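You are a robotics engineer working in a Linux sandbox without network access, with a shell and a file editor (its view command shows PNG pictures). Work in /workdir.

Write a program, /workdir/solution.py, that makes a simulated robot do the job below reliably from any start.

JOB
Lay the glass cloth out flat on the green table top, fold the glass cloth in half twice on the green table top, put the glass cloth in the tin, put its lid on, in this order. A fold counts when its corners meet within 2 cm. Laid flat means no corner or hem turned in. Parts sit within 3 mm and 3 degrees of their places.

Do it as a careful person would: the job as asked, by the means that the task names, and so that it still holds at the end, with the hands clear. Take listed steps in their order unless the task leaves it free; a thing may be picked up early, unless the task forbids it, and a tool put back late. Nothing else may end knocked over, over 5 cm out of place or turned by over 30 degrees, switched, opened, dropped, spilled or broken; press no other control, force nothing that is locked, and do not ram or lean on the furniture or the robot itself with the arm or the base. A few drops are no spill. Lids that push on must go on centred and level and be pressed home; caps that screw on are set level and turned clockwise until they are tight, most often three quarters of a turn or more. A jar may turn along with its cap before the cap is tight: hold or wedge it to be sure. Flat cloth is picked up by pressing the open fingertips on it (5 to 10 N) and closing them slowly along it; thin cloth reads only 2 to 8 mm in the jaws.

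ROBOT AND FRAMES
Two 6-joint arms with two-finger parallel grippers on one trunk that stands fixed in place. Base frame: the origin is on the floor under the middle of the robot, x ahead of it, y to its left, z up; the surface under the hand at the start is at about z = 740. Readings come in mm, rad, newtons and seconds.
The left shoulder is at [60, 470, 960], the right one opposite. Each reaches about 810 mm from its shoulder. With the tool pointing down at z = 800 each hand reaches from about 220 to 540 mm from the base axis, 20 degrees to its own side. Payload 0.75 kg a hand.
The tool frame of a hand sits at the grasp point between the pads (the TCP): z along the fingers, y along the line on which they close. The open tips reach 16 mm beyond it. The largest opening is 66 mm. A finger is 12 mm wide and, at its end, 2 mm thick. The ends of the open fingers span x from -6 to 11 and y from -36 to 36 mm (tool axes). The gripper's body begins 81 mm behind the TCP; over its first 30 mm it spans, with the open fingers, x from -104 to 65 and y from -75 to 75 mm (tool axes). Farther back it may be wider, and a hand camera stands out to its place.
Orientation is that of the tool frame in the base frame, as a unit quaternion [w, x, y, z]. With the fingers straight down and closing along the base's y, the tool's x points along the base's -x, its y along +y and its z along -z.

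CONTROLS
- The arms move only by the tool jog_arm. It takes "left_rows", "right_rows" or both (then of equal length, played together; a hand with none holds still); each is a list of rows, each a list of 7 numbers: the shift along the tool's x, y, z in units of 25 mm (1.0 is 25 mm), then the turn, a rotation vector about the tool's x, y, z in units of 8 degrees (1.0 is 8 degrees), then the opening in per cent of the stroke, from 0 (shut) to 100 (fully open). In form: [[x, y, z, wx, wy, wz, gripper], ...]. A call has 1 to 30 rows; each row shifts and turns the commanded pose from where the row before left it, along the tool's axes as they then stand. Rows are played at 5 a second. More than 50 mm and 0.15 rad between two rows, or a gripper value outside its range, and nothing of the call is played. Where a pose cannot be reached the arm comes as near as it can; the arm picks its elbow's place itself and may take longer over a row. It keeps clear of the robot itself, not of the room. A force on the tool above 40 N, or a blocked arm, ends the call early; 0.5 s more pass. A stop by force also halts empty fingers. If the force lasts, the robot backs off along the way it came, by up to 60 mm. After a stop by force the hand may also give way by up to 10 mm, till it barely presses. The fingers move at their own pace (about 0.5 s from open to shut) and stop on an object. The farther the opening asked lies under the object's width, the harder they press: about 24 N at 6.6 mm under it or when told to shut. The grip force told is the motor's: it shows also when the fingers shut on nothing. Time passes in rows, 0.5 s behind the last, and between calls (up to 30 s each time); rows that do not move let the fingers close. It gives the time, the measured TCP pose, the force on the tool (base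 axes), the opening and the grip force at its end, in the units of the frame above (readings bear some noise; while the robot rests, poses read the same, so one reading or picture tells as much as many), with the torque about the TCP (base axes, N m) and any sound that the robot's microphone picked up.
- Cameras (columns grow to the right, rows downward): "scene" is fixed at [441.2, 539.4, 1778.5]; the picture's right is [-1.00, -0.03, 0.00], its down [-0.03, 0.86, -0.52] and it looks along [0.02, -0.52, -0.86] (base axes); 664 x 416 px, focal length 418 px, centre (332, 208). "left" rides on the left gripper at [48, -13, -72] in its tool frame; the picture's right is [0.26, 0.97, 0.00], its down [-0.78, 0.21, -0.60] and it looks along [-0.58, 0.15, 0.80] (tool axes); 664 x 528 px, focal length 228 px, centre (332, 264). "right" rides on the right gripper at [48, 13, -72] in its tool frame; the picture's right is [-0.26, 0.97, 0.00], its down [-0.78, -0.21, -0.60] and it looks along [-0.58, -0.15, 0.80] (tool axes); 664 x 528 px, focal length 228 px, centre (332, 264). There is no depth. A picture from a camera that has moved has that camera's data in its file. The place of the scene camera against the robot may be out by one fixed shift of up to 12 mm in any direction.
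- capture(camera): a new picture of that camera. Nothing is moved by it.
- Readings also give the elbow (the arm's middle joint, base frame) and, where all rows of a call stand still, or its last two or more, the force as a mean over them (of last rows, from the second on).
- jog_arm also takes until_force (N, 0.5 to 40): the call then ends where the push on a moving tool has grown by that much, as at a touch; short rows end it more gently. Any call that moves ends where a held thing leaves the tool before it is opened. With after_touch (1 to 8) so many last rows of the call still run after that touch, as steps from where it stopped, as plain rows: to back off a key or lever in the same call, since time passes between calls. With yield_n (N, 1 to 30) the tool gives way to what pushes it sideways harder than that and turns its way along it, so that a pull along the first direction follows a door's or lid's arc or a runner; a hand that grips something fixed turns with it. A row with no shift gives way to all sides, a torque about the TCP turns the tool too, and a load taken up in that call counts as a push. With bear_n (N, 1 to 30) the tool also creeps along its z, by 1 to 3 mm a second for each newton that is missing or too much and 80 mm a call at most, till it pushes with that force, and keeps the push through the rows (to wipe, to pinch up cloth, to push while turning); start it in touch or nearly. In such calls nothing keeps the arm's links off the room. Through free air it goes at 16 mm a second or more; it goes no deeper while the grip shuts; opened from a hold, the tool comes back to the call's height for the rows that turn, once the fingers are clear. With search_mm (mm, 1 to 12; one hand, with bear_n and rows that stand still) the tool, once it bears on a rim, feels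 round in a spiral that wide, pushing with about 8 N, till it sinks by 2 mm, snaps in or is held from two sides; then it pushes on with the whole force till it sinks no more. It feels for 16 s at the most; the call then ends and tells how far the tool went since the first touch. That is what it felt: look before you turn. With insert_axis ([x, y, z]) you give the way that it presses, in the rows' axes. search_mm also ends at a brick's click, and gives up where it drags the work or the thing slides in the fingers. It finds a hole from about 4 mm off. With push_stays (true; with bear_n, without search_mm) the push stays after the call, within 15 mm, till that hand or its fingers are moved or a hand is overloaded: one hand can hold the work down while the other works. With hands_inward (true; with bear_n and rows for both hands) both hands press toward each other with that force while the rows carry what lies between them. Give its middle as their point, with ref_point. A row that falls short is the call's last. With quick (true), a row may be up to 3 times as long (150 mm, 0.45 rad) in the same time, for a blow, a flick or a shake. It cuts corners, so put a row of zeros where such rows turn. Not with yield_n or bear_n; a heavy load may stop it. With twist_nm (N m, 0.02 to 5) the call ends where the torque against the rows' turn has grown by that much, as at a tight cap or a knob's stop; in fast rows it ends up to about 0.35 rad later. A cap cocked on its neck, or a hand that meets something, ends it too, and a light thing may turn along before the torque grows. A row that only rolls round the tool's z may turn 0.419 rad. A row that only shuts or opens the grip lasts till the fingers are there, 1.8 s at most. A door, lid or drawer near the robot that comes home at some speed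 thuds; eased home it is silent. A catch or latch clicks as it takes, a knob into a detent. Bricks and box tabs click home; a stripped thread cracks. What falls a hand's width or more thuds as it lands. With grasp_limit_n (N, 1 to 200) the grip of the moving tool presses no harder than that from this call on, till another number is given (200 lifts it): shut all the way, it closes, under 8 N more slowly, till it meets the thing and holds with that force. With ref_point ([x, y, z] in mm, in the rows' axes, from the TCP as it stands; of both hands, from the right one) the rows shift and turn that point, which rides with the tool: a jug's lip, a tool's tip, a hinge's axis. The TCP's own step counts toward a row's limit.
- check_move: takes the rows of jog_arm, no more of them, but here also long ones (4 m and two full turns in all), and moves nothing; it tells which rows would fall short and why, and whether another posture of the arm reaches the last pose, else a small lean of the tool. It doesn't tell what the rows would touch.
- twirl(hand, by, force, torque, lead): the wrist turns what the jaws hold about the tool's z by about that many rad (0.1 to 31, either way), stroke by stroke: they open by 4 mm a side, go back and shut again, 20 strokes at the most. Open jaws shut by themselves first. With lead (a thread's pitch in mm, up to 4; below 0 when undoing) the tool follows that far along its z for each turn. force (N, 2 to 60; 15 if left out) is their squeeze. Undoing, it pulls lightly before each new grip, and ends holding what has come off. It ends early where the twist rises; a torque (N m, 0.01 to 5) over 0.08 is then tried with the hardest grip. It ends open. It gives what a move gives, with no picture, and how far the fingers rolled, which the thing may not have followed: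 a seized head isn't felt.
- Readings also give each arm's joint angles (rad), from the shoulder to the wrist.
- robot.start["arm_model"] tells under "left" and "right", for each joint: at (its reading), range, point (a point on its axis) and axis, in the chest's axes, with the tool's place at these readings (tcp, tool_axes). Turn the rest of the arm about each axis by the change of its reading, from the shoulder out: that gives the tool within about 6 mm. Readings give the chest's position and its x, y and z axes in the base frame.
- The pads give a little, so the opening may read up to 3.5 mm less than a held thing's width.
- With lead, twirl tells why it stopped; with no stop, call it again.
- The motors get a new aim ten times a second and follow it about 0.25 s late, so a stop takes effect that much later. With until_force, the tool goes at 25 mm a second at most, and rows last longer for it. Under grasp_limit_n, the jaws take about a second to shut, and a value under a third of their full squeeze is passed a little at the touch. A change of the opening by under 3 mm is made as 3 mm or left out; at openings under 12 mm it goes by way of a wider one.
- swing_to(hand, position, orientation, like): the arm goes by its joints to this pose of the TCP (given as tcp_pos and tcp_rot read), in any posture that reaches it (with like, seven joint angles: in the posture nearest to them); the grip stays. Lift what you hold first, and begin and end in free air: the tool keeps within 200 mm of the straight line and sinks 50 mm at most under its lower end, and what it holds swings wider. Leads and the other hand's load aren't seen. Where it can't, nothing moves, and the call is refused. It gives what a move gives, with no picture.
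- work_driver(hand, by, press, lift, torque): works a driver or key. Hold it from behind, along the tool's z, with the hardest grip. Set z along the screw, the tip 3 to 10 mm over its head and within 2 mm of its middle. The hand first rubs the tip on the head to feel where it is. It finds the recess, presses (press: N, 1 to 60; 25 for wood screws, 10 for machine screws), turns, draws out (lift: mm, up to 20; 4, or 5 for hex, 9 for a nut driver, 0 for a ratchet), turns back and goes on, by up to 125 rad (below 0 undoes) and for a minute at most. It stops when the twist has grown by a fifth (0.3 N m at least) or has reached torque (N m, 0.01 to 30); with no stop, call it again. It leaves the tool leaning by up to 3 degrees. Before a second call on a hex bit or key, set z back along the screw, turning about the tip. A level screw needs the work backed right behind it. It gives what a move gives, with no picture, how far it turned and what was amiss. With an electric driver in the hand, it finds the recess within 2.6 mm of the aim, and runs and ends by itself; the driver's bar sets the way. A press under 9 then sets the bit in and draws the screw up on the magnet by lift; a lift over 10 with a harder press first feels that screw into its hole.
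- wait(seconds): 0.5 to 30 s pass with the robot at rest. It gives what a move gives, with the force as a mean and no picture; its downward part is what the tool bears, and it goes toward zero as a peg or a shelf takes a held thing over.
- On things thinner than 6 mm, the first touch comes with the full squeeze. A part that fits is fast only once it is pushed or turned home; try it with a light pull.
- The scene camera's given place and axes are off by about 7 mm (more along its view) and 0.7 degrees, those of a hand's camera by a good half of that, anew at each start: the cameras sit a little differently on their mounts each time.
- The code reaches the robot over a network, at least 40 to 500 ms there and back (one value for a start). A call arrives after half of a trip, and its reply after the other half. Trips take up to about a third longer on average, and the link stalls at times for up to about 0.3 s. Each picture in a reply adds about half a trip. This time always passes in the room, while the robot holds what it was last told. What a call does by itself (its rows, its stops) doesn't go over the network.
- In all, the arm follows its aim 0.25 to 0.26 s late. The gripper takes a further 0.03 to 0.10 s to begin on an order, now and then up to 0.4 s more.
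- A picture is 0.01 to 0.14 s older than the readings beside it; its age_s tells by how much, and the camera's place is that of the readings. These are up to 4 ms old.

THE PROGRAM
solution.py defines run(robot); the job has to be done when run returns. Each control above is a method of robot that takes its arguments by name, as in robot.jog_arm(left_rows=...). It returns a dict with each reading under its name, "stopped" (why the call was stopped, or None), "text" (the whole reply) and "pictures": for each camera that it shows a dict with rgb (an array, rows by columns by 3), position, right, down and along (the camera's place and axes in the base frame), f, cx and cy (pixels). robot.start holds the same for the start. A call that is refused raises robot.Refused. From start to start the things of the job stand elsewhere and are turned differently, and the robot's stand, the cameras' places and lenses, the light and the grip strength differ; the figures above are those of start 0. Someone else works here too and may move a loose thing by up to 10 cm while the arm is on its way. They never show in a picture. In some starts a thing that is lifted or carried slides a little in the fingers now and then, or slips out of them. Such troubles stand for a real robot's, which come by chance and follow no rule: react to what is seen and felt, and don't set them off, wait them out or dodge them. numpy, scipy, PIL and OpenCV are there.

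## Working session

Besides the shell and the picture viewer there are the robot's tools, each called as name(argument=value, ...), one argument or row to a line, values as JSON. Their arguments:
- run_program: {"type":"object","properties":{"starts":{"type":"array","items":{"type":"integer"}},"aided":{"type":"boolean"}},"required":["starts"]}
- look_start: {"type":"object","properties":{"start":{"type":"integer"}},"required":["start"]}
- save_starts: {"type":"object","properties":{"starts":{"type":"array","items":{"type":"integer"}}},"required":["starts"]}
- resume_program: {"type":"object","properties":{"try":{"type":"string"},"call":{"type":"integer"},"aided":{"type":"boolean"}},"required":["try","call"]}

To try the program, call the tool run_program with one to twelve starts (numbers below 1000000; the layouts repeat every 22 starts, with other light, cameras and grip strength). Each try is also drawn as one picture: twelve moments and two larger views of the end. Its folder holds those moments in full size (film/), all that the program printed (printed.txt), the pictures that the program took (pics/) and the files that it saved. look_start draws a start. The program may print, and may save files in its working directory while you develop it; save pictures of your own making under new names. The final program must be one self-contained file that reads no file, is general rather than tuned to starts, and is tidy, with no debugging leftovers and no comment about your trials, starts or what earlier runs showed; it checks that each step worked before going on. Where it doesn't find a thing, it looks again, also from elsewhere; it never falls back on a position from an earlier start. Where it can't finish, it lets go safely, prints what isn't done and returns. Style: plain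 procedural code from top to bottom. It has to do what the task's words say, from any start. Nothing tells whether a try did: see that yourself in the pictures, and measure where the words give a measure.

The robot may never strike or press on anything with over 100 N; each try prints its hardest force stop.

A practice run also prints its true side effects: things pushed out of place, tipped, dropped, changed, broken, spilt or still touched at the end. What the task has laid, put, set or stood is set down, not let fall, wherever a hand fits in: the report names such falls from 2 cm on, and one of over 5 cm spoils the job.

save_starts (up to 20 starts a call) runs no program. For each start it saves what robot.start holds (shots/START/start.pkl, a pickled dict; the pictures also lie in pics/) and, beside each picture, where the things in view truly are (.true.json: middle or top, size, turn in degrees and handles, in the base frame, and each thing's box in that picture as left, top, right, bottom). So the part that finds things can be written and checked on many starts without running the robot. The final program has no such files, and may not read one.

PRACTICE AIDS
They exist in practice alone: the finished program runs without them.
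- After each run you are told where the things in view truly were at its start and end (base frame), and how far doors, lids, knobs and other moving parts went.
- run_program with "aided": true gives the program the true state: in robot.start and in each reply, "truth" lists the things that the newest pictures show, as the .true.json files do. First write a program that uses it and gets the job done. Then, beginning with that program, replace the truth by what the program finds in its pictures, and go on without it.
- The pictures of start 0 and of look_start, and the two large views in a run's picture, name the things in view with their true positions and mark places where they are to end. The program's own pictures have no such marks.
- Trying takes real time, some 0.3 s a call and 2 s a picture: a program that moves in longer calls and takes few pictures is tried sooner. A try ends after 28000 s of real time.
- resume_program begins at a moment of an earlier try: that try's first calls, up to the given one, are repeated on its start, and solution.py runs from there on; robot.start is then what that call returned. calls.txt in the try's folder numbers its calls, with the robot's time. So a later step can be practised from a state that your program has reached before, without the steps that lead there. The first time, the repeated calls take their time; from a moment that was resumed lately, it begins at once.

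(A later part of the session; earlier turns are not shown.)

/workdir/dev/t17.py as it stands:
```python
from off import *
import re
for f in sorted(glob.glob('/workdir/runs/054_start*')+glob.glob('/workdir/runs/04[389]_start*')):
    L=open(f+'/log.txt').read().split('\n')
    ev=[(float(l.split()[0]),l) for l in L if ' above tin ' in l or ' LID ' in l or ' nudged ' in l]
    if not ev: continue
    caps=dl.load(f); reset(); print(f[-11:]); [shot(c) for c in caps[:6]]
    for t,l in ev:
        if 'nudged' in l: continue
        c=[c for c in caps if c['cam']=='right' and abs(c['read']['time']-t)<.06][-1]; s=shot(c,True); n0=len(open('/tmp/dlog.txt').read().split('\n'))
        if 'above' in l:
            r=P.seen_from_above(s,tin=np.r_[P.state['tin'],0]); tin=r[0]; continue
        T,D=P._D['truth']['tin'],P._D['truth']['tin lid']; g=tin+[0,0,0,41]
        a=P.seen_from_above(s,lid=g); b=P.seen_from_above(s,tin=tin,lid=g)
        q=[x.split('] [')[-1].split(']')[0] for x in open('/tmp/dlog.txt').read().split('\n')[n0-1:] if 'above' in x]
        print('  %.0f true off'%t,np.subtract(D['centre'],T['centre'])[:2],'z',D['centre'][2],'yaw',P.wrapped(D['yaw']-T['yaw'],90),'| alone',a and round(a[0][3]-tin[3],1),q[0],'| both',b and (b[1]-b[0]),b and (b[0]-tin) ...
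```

```bash
cd /workdir/dev; sed -i "s/^import re/import re; P.note('x')/" t17.py; python3 t17.py
```

```text
/043_start6
  494 true off [-1.  0.] z 803.0 yaw 1.0 | alone 43.3 0.26 0.76 1.32 | both [-2.8 -0.1  0.6 43.3] [-0.  0.] 0.26 0.75 1.31
  510 true off [-1. -1.] z 799.0 yaw 0.0 | alone 40.3 0.07 0.13 0.19 | both [-0.7 -0.3 -0.  40.3] [0. 0.] 0.07 0.13 0.19
/043_start9
  414 true off [2. 0.] z 803.0 yaw 1.0 | alone 46.4 0.25 0.45 0.90 | both [ 4.9 -4.3  0.1 44.6] [-0.2  4.7] 0.14 0.46 1.05
  439 true off [-1. -1.] z 799.0 yaw 0.0 | alone 40.4 0.09 0.16 0.23 | both [-0.7 -0.4  0.2 40.4] [0. 0.] 0.09 0.16 0.23
/048_start3
  482 true off [0. 0.] z 799.0 yaw 0.0 | alone 40.2 0.09 0.15 0.20 | both [ 0.2 -0.3 -0.3 40.2] [0. 0.] 0.08 0.15 0.20
/048_start9
  518 true off [2. 0.] z 807.0 yaw -4.0 | alone 48.4 0.16 0.31 0.56 | both [ 1.7  0.5 -4.5 48.3] [0.3 0.2] 0.09 0.15 0.20
  580 true off [1. 0.] z 807.0 yaw 3.0 | alone 48.4 0.08 0.14 0.20 | both [ 1.3 -0.7  3.3 48.4] [-0.5 -0. ] 0.08 0.13 0.19
  669 true off [0. 1.] z 799.0 yaw 0.0 | alone 40.5 0.07 0.12 0.17 | both [-0.2  1.   0.1 40.5] [0. 0.] 0.07 0.12 0.17
/049_start1
  442 true off [1. 0.] z 799.0 yaw 0.0 | alone 40.3 0.09 0.16 0.23 | both [ 0.6  1.9  0.2 40.2] [ 0.4 -1.3] 0.08 0.14 0.20
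/049_start2
  546 true off [1. 1.] z 803.0 yaw -1.0 | alone 45.1 0.27 0.71 1.16 | both [-4.9  5.1  0.7 42.8] [ 4.9 -1.2] 0.25 0.40 0.80
  566 true off [ 0. -1.] z 799.0 yaw 0.0 | alone 40.3 0.06 0.13 0.21 | both [-0.2 -0.7  0.2 40.3] [0. 0.] 0.06 0.13 0.21
/049_start5
  419 true off [8. 3.] z 803.0 yaw 1.0 | alone None 0.39 0.89 1.47 | both [ 7.5  5.2  0.1 45.1] [-0.3  0.2] 0.18 0.50 0.78
  440 true off [8. 0.] z 799.0 yaw 0.0 | alone None 1.09 1.52 1.82 | both [-8.1  1.8  0.1 40.3] [ 2.9 -4.9] 0.07 0.12 0.18
  506 true off [0. 0.] z 799.0 yaw 0.0 | alone 40.3 0.08 0.15 0.23 | both [-0.5 -0.1  0.3 40.3] [0. 0.] 0.08 0.15 0.22
/049_start6
  438 true off [0. 0.] z 799.0 yaw 0.0 | alone 40.3 0.07 0.12 0.17 | both [ 0.1 -0.1  0.3 40.3] [0. 0.] 0.07 0.12 0.17
054_start42
  471 true off [7. 7.] z 807.0 yaw 3.0 | alone None 0.96 1.60 2.11 | both [ 7.3  6.8  3.  48.5] [0.2 0.3] 0.13 0.22 0.33
  565 true off [-3. -3.] z 805.0 yaw -2.0 | alone 46.4 0.30 0.67 0.92 | both [-5.6 -4.7 -1.3 45.5] [1.5 0.8] 0.20 0.43 0.61
054_start44
  569 true off [ 1. -3.] z 805.0 yaw -1.0 | alone None 0.51 0.95 1.26 | both [ 1.8 -5.8 -0.8 47.4] [1.1 2. ] 0.49 0.97 1.28
  596 true off [ 7. -8.] z 800.0 yaw -1.0 | alone None 0.47 1.54 2.35 | both [ 11.8 -10.   -0.9  42.4] [-0.2  0. ] 0.29 0.85 2.30
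054_start46
  484 true off [5. 3.] z 807.0 yaw 0.0 | alone 50.3 0.32 0.72 1.50 | both [ 6.9 -7.9 -0.7 47.7] [ 0.4 12.5] 0.22 0.57 1.06
  505 true off [-1. -1.] z 799.0 yaw 0.0 | alone 40.2 0.14 0.23 0.31 | both [-2.4 -2.4  0.1 39.7] [-1.7 -0.1] 0.15 0.22 0.28
  526 true off [-1. -1.] z 799.0 yaw 0.0 | alone 40.2 0.14 0.23 0.31 | both [-2.4 -1.6  0.3 40.1] [-1.2 -0.4] 0.12 0.20 0.27
  547 true off [0. 0.] z 799.0 yaw 0.0 | alone 40.4 0.15 0.25 0.32 | both [ 1.9  2.  -0.1 40.3] [1. 0.] 0.16 0.24 0.31
  568 true off [1. 1.] z 799.0 yaw 0.0 | alone 40.3 0.16 0.25 0.33 | both [ 1.9  2.  -0.1 40.1] [2.1 1. ] 0.16 0.24 0.32
054_start58
  519 true off [5. 0.] z 803.0 yaw 1.0 | alone None 0.44 0.96 2.87 | both [ 8.5  3.5  1.  43.2] [-0.2 -2.8] 0.17 0.38 1.22
  550 true off [0. 1.] z 799.0 yaw 0.0 | alone 40.3 0.13 0.25 0.39 | both [ 2.1  1.8  0.2 40. ] [-0.9  4.1] 0.15 0.24 0.32
```

```bash
cd /workdir; ls dev/parts; cat dev/parts/p7*; cat dev/x31.py; cat dev/build.sh
```

```text
p1.py
p2.py
p3.py
p4.py
p5.py
p6.py
p7.py
p9.py

# ---------------------------------------------------------------- into the tin

def runway():
    """The bearing in which the tin's left wall faces, and where before it the folded cloth is to wait."""
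    facing = 90 + wrapped(state["tin"][2], 90)
    return facing, state["tin"][:2] + (TIN_HALF + 72 + CLOTH / 4) * direction(facing)


def spine_spot(corners, aside):
    """A spot on the folded cloth's spine, that far aside from its middle."""
    near_left, near_right = (corner["place"] for corner in corners[:2])
    inward = bearing(near_left - near_right) - 90
    place = (near_left + near_right) / 2 + aside * unit(near_left - near_right)
    return edge_spot(place, inward, "pad", aside=aside)


def draw_into_tin(spot):
    """Draw the folded cloth by its spine over the tin's wall, in an arc so high that its layers are hardly bent.

    Returns whether all its layers were pinched.
    """
    park(["left"])
    pairs("PADBEFORE")  #D
    if not take({"right": spot}):
        return False
    pairs("PADTAKEN"); note("grips", grip_width("right")); snap("right")  #D
    if grip_width("right") < 5 * PLY:
        let_go(["right"], TABLE + 3, STROKE)
        return False
    facing = runway()[0]
    middle = state["tin"][:2] - spot["aside"] * direction(facing - 90)
    stations = [{"right": at(middle + ahead * direction(facing), TIN_FLOOR + z)} for ahead, z in (
        (190, 41), (150, 106), (100, 124), (45, 106), (0, 71), (-32, 36), (-46, 18), (-52, 12))]
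    carry(stations, 90, upright=False)
    pairs("INTIN"); note("grips", grip_width("right"))  #D
    let_go(["right"], TIN_FLOOR + 6, 56)
    return True


def look_into_tin():
    """Plans of the cloth at the height of the tin's rim and of its floor, or None if it isn't there."""
    measure_tin(state["tin"])
    shot = snap("right")
    views = [table_view([shot], state["tin"], 230, 1.0, z) for z in (TIN_RIM, TIN_FLOOR + 4)]
    draw("tin", views[1]); pairs("TIN")  #D
    inside = all(view["outline"] is not None for view in views) and (
        square_distance(views[0]["outline"], state["tin"]).min() < TIN_HALF - 10)
    return views if inside else None


def lies_folded_in_tin(gap):
    """Look into the tin and draw in what hangs over its rim.

    Returns whether the cloth lies in it with its corners still within that gap.
    """
    for _ in range(5):
        views, tin = look_into_tin(), state["tin"]
        if not views:
            break
        outline = views[0]["outline"]
        off_centre = square_distance(outline, tin)
        note("in tin", off_centre.max(), views[1]["area"] / CLOTH ** 2)  #D
        if off_centre.max() < TIN_HALF - 2:
            corners = views[1]["area"] < CLOTH ** 2 / 3 and rectangle(views[1], state["spine"] + 180)
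            note("TINOFFSET", corners and top_layer_offset(views[1], corners), corners and [np.array([c[k] for c in corners]) for k in ("side", "missing", "bend")])  #D
            return bool(corners) and np.linalg.norm(top_layer_offset(views[1], corners)) < gap
        if off_centre.max() > TIN_HALF + 45:
            break
        outward = unit(outline[off_centre > TIN_HALF - 3].mean(axis=0) - tin[:2])
        pull = min(off_centre.max() - TIN_HALF + 30, 70)
        slide(either_hand(tin[:2] + pull / 2 * outward), tin[:2], -pull * outward, TIN_FLOOR)
    return False


def empty_tin():
    """Lift the cloth out of the tin and drag it out on the table."""
    for _ in range(5):
        views, tin = look_into_tin(), state["tin"]
        if not views:
            return
        places = views[1]["origin"] + np.argwhere(cv2.erode(views[1]["cloth"], np.ones((9, 9))).T)
        place = places[np.argmin(square_distance(places, tin))]
        if square_distance(place, tin) > TIN_HALF - 45:
            return
        heading = azimuth("right", place)
        travel({"right": (at(place, TIN_RIM + 60), tool_axes(heading), STROKE)})
        move({"right": (at(place, TIN_FLOOR + 26), None, None)}, speed=100, rest=3)
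        press({"right": place}, TIN_FLOOR + 5)
        state["pinched"]["right"], state["folds"] = pose_of("right"), 0
        close_slowly({"right": spot_at(place, heading, [heading], "sheet")})
        note("OUT", grip_width("right"))  #D
        if carry([{"right": at(place, TABLE + z)} for z in (80, 200, 380)], 150):
            set_down()
    raise Unfinished("the cloth has come unfolded in the tin and cannot be taken out")


# ---------------------------------------------------------------- putting the lid on

SEATED = 41.0


def seen_from_above(shot, **things):
    """Fit the tin, the lid or the lid on the tin, each as (x, y, yaw, lift), to the outline in one picture.

    Returns them in that order, or None if they don't fit.
    """
    guess = np.array(list(things.values()))
    edge = blue_blobs(shot)[1]
    edge = edge[square_distance(on_plane(shot, edge, TIN_RIM), guess[0]) < 140]
    true_thing("tin"); true_thing("tin lid")  #D
    if len(edge) < 100:
        return None
    trust = np.array([[0.2, 0.2, 0.2, 0.5 if len(things) == 1 or kind == "lid" else 20] for kind in things])

    def misfits(values):
        places = values.reshape(-1, 4)
        off = [hull_distance(project(shot, solid(kind, place, place[3])), edge) for kind, place in zip(things, places)]
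        return np.r_[np.min(off, axis=0), (trust * (places - guess)).ravel()]

    fit = least_squares(misfits, guess.ravel(), loss="soft_l1", f_scale=0.5)
    note("above", list(things), fit.x, np.percentile(np.abs(fit.fun), [50, 75, 90]), len(edge))  #D
    return list(fit.x.reshape(-1, 4)) if np.percentile(np.abs(fit.fun), 75) < 0.8 * len(things) else None


def meeting_place():
    """Where the lid lies within reach of both hands."""
    return np.array([345.0, max(0.0, beside_tin() + LID_HALF + 22), 0.0])


def put_lid_back():
    """Take the lid that the right hand holds off the tin and set it down on the table."""
    high = KNOB_TOP + SEATED + 22
    follow({"right": [(at(aim_of("right")[0], high), None, None), (at(meeting_place(), high), None, None),
                      (at(meeting_place(), KNOB_TOP - 16), None, None)]}, speed=100)
    let_go_of_knob()


def let_go_of_knob():
    set_grip(["right"], 50)
    move({"right": (aim_of("right")[0] + 80 * UP, None, STROKE)}, speed=150)


def hand_lid_over():
    """Put the lid on the table where the right hand gets at it. Returns its place."""
    for _ in range(5):
        park(HANDS)
        lid = locate("lid")
        if distance(lid[:2], state["tin"][:2]) < 190:
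            take_knob("right", state["tin"], SEATED + 5, meeting_place())
            put_lid_back()
        elif distance(lid[:2], meeting_place()[:2]) > 40 and lid[1] > meeting_place()[1] - 40:
            shift_lid("left", lid, [meeting_place()])
        else:
            return lid
    raise Unfinished("the lid cannot be brought to the tin")


def set_lid_on(lid, goal):
    """Carry the lid low to the tin and set it down on it at goal. Returns whether it got there."""
    lid = take_knob("right", lid)
    lid = (seen_from_above("lid", lid) or [lid])[0]
    start, turn = pose_of("right")[0], about_z(wrapped(goal[2] - lid[2], 90))
    tip, axes = at(goal, SEATED) + turn @ (start - at(lid, 0)), turn @ aim_of("right")[1]
    gap = square_distance(solid("lid", lid)[:, :2], goal).min() - TIN_HALF - 35
    beside = start + max(gap, 0) * at(unit(goal[:2] - lid[:2]), 0)
    follow({"right": [(start + 30 * UP, None, None), (beside + 30 * UP, None, None)]}, speed=150)
    if holds_knob("right"):
        follow({"right": [(at(beside, tip[2] + 40), None, None), (tip + 40 * UP, axes, None)]}, speed=150)
        come_down("right", tip + 16 * UP, axes, tolerance=1.5)
        move({"right": (aim_of("right")[0] - 11 * UP, None, None)}, speed=40, rest=2)
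        note("lowered", pose_of("right")[0] - tip, upward_force("right"))  #D
    arrived = holds_knob("right")
    let_go_of_knob()
    return arrived


def nudge_lid(lid, shift):
    """Shift the lid on the tin by closing the fingers round where its knob should be."""
    heading = azimuth("right", lid) + wrapped(bearing(shift) + 90 - azimuth("right", lid), 180)
    axes, z = tool_axes(heading), KNOB_TOP + SEATED - 13
    travel({"right": (at(lid, z + 75), axes, STROKE)})
    come_down("right", at(lid, z), axes, tolerance=6.0)
    lid = (seen_from_above("lid", lid, SEATED) or [lid])[0]
    come_down("right", at(lid[:2] + shift, z), axes, tolerance=1.0)
    set_grip(["right"], KNOB_WIDTH + 14)
    set_grip(["right"], KNOB_WIDTH - 2)
    seen_from_above("lid", lid, SEATED); note("nudged", lid, shift, pose_of("right")[0], grip_width("right"))  #D
    let_go_of_knob()


def put_lid_on():
    """Put the lid on the tin and nudge it until it has sunk in where the tin stands.

    Both are measured from one and the same pose. A lid that lies level but far off
    is hooked over the tin's wall; it is set on anew, with an allowance for the miss.
    """
    def look(kind, *where):
        follow({"right": [(lookout + [0, 20, -40], about_z(6) @ axes, STROKE), (lookout, axes, None)]}, rest=2)
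        return seen_from_above(kind, *where) or (None, None)

    allowance = np.zeros(3)
    for _ in range(5):
        lid = hand_lid_over()
        measure_tin(state["tin"])
        lookout, axes = at(state["tin"], TIN_RIM + 190), tool_axes(heading_of(knob_axes("right", lid)))
        tin, rim = look("tin", state["tin"])
        if tin is None or not set_lid_on(lid, tin + allowance):
            continue
        for nudges in range(6):
            lid, lift = look("lid", tin, rim + SEATED, (tin, rim))
            note("LID", lid is not None and (lid - tin, lift - rim))  #D
            if lid is None:
                break
            off, sunk = distance(lid[:2], tin[:2]), lift < rim + SEATED + 1.8
            if sunk and off < 2.0 and abs(lid[2] - tin[2]) < 2:
                return
            if nudges == 0 and off < 14:
                allowance += 0.7 * (tin - lid)
            if off > (5.5 if sunk else 12) or abs(lid[2] - tin[2]) > 2:
                break
            nudge_lid(lid, max(off, 0 if sunk else 2.5) * unit(tin[:2] - lid[:2]))
    raise Unfinished("the lid does not sit square on the tin")


_run,_fc,_hl=run,folded_corners,hand_lid_over
def folded_corners(view):
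    r=_fc(view); c=true_cloth('chk')
    d=sorted(float(np.linalg.norm((c[i]-c[j]))) for i in range(4) for j in range(i))
    worst=d[1] if state['folds']==1 else d[5]; note('JUDGE',state['folds'],bool(r),worst)
    return r
def hand_lid_over():
    if state['readings']['time']>560: raise Unfinished('debug time limit')
    return _hl()
def run(robot):
    _D['limit']=570
    if start_no()%2:
        PINCHES['free']=(2, 54.0, -14.0, (0.0, 14.0), 2.0, 8.0); PINCHES['joined']=(2, 54.0, -14.0, (0.0, 12.0), 0.5, 1.0)
    _run(robot)
#!/bin/bash
# build.sh [final|extra.py]
cd /workdir
if [ "$1" = final ]; then cat dev/parts/p*.py | grep -v '#D$' > solution.py
else cat dev/parts/p*.py dev/dbg.py $1 > solution.py; fi
cp solution.py dev/sol.py; python3 -c "import ast;ast.parse(open('solution.py').read())"
```

```bash
cd /workdir; cat dev/parts/p4* dev/parts/p9*
```

```text
# ---------------------------------------------------------------- the lid

def locate(kind):
    """The rough place of the tin or lid: from the scene camera, else from the hands."""
    found = find(snap("scene"), kind)
    if not found:
        park(HANDS)
        found = find(snap("scene"), kind)
    for hand in HANDS:
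        for y in (350, 150, -50):
            if not found:
                park([OTHER[hand]])
                travel({hand: viewpoint(hand, np.array([450.0, SIDE[hand] * y, TABLE]), 480)})
                found = find(snap(hand), kind)
    if not found:
        raise Unfinished("the %s is nowhere to be seen" % kind)
    return found[0]


def sight(kind, place, cameras):
    """Measure a thing with several cameras at once and calibrate them against it.

    Returns its place, or None if the first camera does not see it or the views don't agree.
    """
    views = []
    for camera in cameras:
        shot = snap(camera)
        found = find(shot, kind, place)
        if found:
            views.append((shot, found[1]))
            place = found[0] if camera == cameras[0] else place
        elif camera == cameras[0]:
            return None
    offsets = dict(state["offsets"])
    state["sightings"].append({"kind": kind, "place": place, "views": views})
    if calibrate() > 5:
        state["offsets"], state["sightings"] = offsets, state["sightings"][:-1]
        return None
    true_thing("tin" if kind == "tin" else "tin lid")  #D
    return state["sightings"][-1]["place"]


def measure_lid(hand, place):
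    """Look at the lid from above with one hand and from the side with the other."""
    for _ in range(3):
        target = at(place, LID_PLATE)
        travel({hand: viewpoint(hand, target, 400),
                OTHER[hand]: viewpoint(OTHER[hand], target, 560, low=39)})
        seen = sight("lid", place, (hand, OTHER[hand], "scene"))
        if seen is not None:
            return seen
        place = locate("lid")
    raise Unfinished("the lid cannot be measured")


def measure_tin(place):
    for _ in range(3):
        travel({"right": viewpoint("right", at(place, TIN_RIM), 380)})
        seen = sight("tin", place, ("right",))
        if seen is not None and np.linalg.norm(seen[:2] - place[:2]) < 45:
            state["tin"] = seen
            return
        place = locate("tin") if seen is None else seen
    raise Unfinished("the tin cannot be measured")


def holds_knob(hand):
    return abs(grip_width(hand) - KNOB_WIDTH) < 4.5


def knob_axes(hand, place):
    """The tool axes with which a hand takes the knob of a lid at that place."""
    heading = azimuth(hand, place)
    tilt = least_tilt(hand, at(place, KNOB_TOP), heading, margin=12)
    if tilt is None:
        raise Unfinished("the lid is out of reach")
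    return tool_axes(heading, tilt)


def find_knob(shot, near, lift):
    """Where the knob stands, a hole in the blue of a lid raised by lift, or None."""
    knob = np.array([at(KNOB_WIDTH / 2 * direction(angle), z + lift)
                     for angle in range(0, 360, 15) for z in (LID_PLATE, KNOB_TOP)])
    blobs, nesting = cv2.findContours(shot["blue"].astype(np.uint8), cv2.RETR_CCOMP, cv2.CHAIN_APPROX_NONE)
    for blob, (*_, parent) in zip(blobs, nesting[0] if blobs else ()):
        rim = blob[:, 0] + 0.5
        spread = on_plane(shot, rim, (LID_PLATE + KNOB_TOP) / 2 + lift + 2)
        middle, size, _ = cv2.minAreaRect(spread.astype(np.float32))
        if parent >= 0 and 20 < min(size) < 33 and max(size) < 55 and distance(middle, near[:2]) < 90:
            return least_squares(lambda place: hull_distance(project(shot, knob + at(place, 0)), rim),
                                 middle, loss="soft_l1").x
    return None


def take_knob(hand, place, lift=0.0, goal=None):
    """Grip the lid, which lies lift over the table, by its knob, in the posture for a goal. Returns where it lies."""
    for _ in range(6):
        axes, top = knob_axes(hand, place if goal is None else goal), KNOB_TOP + lift
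        travel({hand: (at(place, top + 75), axes, STROKE)})
        shot = snap(hand)
        found, knob = find(shot, "lid", place, lift), find_knob(shot, place, lift)
        true_thing("tin lid"); note("knob at", knob)  #D
        if not found and knob is None:
            place = locate("lid")
            continue
        seen = found[0] if found else place
        if knob is not None and distance(knob, seen[:2]) > 8:
            seen = np.r_[knob, seen[2]]
        place, moved = seen, distance(seen[:2], place[:2])
        if moved > 25:
            continue
        tip = at(place, top - 7) + 8 * axes[:, 2]
        come_down(hand, tip, axes, tolerance=2.5)
        knob = find_knob(snap(hand), place, lift)
        true_thing("tin lid"); note("knob between", knob, pose_of(hand)[0])  #D
        set_grip([hand], 0)
        if holds_knob(hand):
            knob, closing = place[:2] if knob is None else knob, unit(axes[:2, 1])
            return np.r_[knob + (pose_of(hand)[0][:2] - knob) @ closing * closing, place[2]]
        set_grip([hand], STROKE)
        move({hand: (tip + 90 * UP, axes, STROKE)})
    raise Unfinished("the lid's knob cannot be gripped")


def lid_carried_to(hand, place, goals):
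    """The hand's pose that puts the gripped lid on the first goal (x, y, yaw) within reach."""
    tip, axes = pose_of(hand)
    axes = aim_of(hand)[1]
    for goal in goals:
        turns = wrapped(goal[2] - place[2], 90) + np.array([0, -90, 90])
        wanted = azimuth(hand, goal) - bearing(-axes[:, 0])
        for turn in sorted(turns, key=lambda t: abs(wrapped(t - wanted))):
            end = at(goal, 0) + about_z(turn) @ (tip - at(place, 0)), about_z(turn) @ axes
            if within_reach(hand, *end) and within_reach(hand, end[0] + 30 * UP, end[1]):
                return end
    raise Unfinished("there is no place for the lid within reach")


def shift_lid(hand, place, goals):
    """Move the lid over the table to one of the goals, low enough not to fall."""
    for _ in range(4):
        place = take_knob(hand, place)
        tip, axes = lid_carried_to(hand, place, goals)
        follow({hand: [(aim_of(hand)[0] + 28 * UP, None, None), (tip + 24 * UP, axes, None)]}, speed=150)
        carried = holds_knob(hand)
        if carried:
            move({hand: (tip - 7 * UP, axes, None)}, speed=60)
        set_grip([hand], STROKE)
        move({hand: (tip + 95 * UP, axes, STROKE)})
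        found = find(snap(hand), "lid", at(tip, goals[0][2]))
        true_thing("tin lid")  #D
        place = found[0] if found else locate("lid")
        if np.linalg.norm(place[:2] - tip[:2]) < 25 and abs(wrapped(place[2] - goals[0][2], 90)) < 12:
            return place
    raise Unfinished("the lid cannot be moved")


def beside_tin():
    """The y at which the free part of the table begins."""
    return solid("tin", state["tin"])[:, 1].max()


def make_room():
    """Find the things, choose where the cloth is to lie and put the lid aside."""
    park(HANDS)
    lid, tin = locate("lid"), locate("tin")
    lid = measure_lid("left", lid)
    measure_tin(tin)
    state["top"] = find_table(snap("scene"))
    side = state["top"][1, 1] - LID_HALF - 6
    nearest = beside_tin() + CLOTH / 2 + 40
    state["middle"] = max(nearest, min(0.0, side - LID_HALF - CLOTH / 2 - 42))
    note("top", state["top"], "middle", state["middle"])  #D
    y = min(side, state["middle"] + CLOTH / 2 + LID_HALF + 130)
    if solid("lid", lid)[:, 1].min() < max(state["middle"], 50) + CLOTH / 2 + 60:
        lid = shift_lid("left", lid, [np.array([x, y, 0.0]) for x in (590, 570, 550, 530, 490)])
    state["lid"] = lid

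# ---------------------------------------------------------------- the job

STEPS = ("laying the cloth flat", "folding it twice", "putting it in the tin", "putting the lid on")
PATIENCE, TRIES = 1500.0, 5


def begin(robot):
    start = robot.start
    state.clear()
    state.update({"robot": robot, "readings": start, "sightings": [], "table colour": {}, "adrift": set(),
                  "pinched": {}, "failed": [], "misses": 0, "hung": 0, "pulls": 0, "lays": 0, "done": 0,
                  "folds": 0, "spine": 0.0, "free": "left", "overshoot": 0.0,
                  "offsets": {camera: np.zeros(6) for camera in ("scene",) + HANDS},
                  "mount": {hand: np.zeros(3) for hand in HANDS},
                  "mounts seen": {hand: [] for hand in HANDS}})
    state["shoulder"] = {hand: np.add(start["chest position"], start["arm_model"][hand]["point"][1])
                         for hand in HANDS}
    state["aim"] = {hand: read_pose(hand) for hand in HANDS}
    state["opening"] = {hand: 100.0 for hand in HANDS}
    for hand in HANDS:
        prepare(hand, start["pictures"][hand])


def corners_meet(view, corners):
    """Whether the corners of the cloth that is folded twice lie close enough together."""
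    step, aside = top_layer_offset(view, corners)
    note("OFFSET", step, aside, state["overshoot"])  #D
    return np.hypot(max(step, state["overshoot"]), aside) < allowed_gap()


def allowed_gap():
    """How far apart the corners may seem: short of their limit while a fold is judged and can be done again."""
    return FOLD_GAP + 5 * (state["done"] == 2 or state["readings"]["time"] > PATIENCE - 250)


def lay_fold_and_stow():
    """Look at the cloth and do what comes next for it, until it lies folded in the tin."""
    generator = np.random.default_rng(0)
    centre, spreads, leeway, tries, brushed = None, 0, 0, 0, False
    while state["readings"]["time"] < PATIENCE + 150 * state["done"]:
        view = survey(centre)
        _D["round"] = _D.get("round", -1) + 1; note("ROUND", state["folds"], spreads, "area", view["area"] / CLOTH ** 2); draw("round", view); pairs("NOW"); dump_state("r%d" % _D["round"]); out_of_time()  #D
        folded = state["folds"] and tries < TRIES and folded_corners(view)
        square = square_corners(view, leeway)
        ears = [corner for corner in square if corner["missing"] > 11 + leeway * brushed]
        centre, tries = view["centre"], tries + 1
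        if folded and state["folds"] == 2 and corners_meet(view, folded):
            if state["done"] < 2:
                state["done"], tries = 2, 1
            measure_tin(state["tin"])
            facing, centre = runway()
            turn = wrapped(facing + 180 - state["spine"])
            if distance(view["centre"], centre) > 30 or abs(turn) > 12:
                slide(either_hand(view["centre"], turn), view["centre"], centre - view["centre"])
            elif draw_into_tin(spine_spot(folded, (0, 0, 0, 25, -25, 0)[tries])):
                if lies_folded_in_tin(allowed_gap()):
                    return
                empty_tin()
                centre = None
        elif folded and state["folds"] == 1:
            spots = end_spots(view, folded)
            if abs(wrapped(state["spine"] - 90, 180)) > 20 or not plan_pinch(spots):
                centre = turn_strip(view)
            elif lift_end(spots):
                tries = 0 if fold_again() else TRIES
                centre = np.array([FAR_END - CLOTH / 4, centre[1]])
                state.update(folds=2, spine=180.0)
        elif ears and not brushed:
            for corner in ears:
                brush_corner(corner)
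            brushed = True
        elif square and not ears and plan_pinch(middle_spots(view, square)):
            state["done"] = 1
            if fold_in_half(middle_spots(view, square)):
                centre, tries = np.array([state["top"][0, 0] + 160, state["middle"]]), 0
                state.update(folds=1, spine=0.0)
        else:
            leeway = min(leeway + 4 * bool(square_corners(view, 12)), 10)
            centre = spread(view, lambda: generator.normal(0, 0.7 * spreads))
            spreads, tries, brushed, state["done"] = min(spreads + 1, 6), TRIES, False, 0
    raise Unfinished("the cloth does not come to lie as it should")


def let_go_safely():
    """Lower what the hands still hold until it rests, and open them."""
    for hand in HANDS:
        if state["opening"][hand] == 0:
            rest = KNOB_TOP - 22 if holds_knob(hand) else TABLE + 10
            move({hand: (at(aim_of(hand)[0], rest), None, None)}, speed=100, until_force=20)
            set_grip([hand], STROKE)
            move({hand: (aim_of(hand)[0] + 80 * UP, None, None)})


def run(robot):
    begin(robot)
    try:
        make_room()
        lay_fold_and_stow()
        state["done"] = 3
        put_lid_on()
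    except (Unfinished, robot.Refused) as trouble:
        print("Not done: %s (%s)." % (", ".join(STEPS[state["done"]:]), trouble))
        note("UNFINISHED", trouble)  #D
        let_go_safely()
    park(HANDS)
    pairs("FINAL"); true_thing("tin"); true_thing("tin lid")  #D
```

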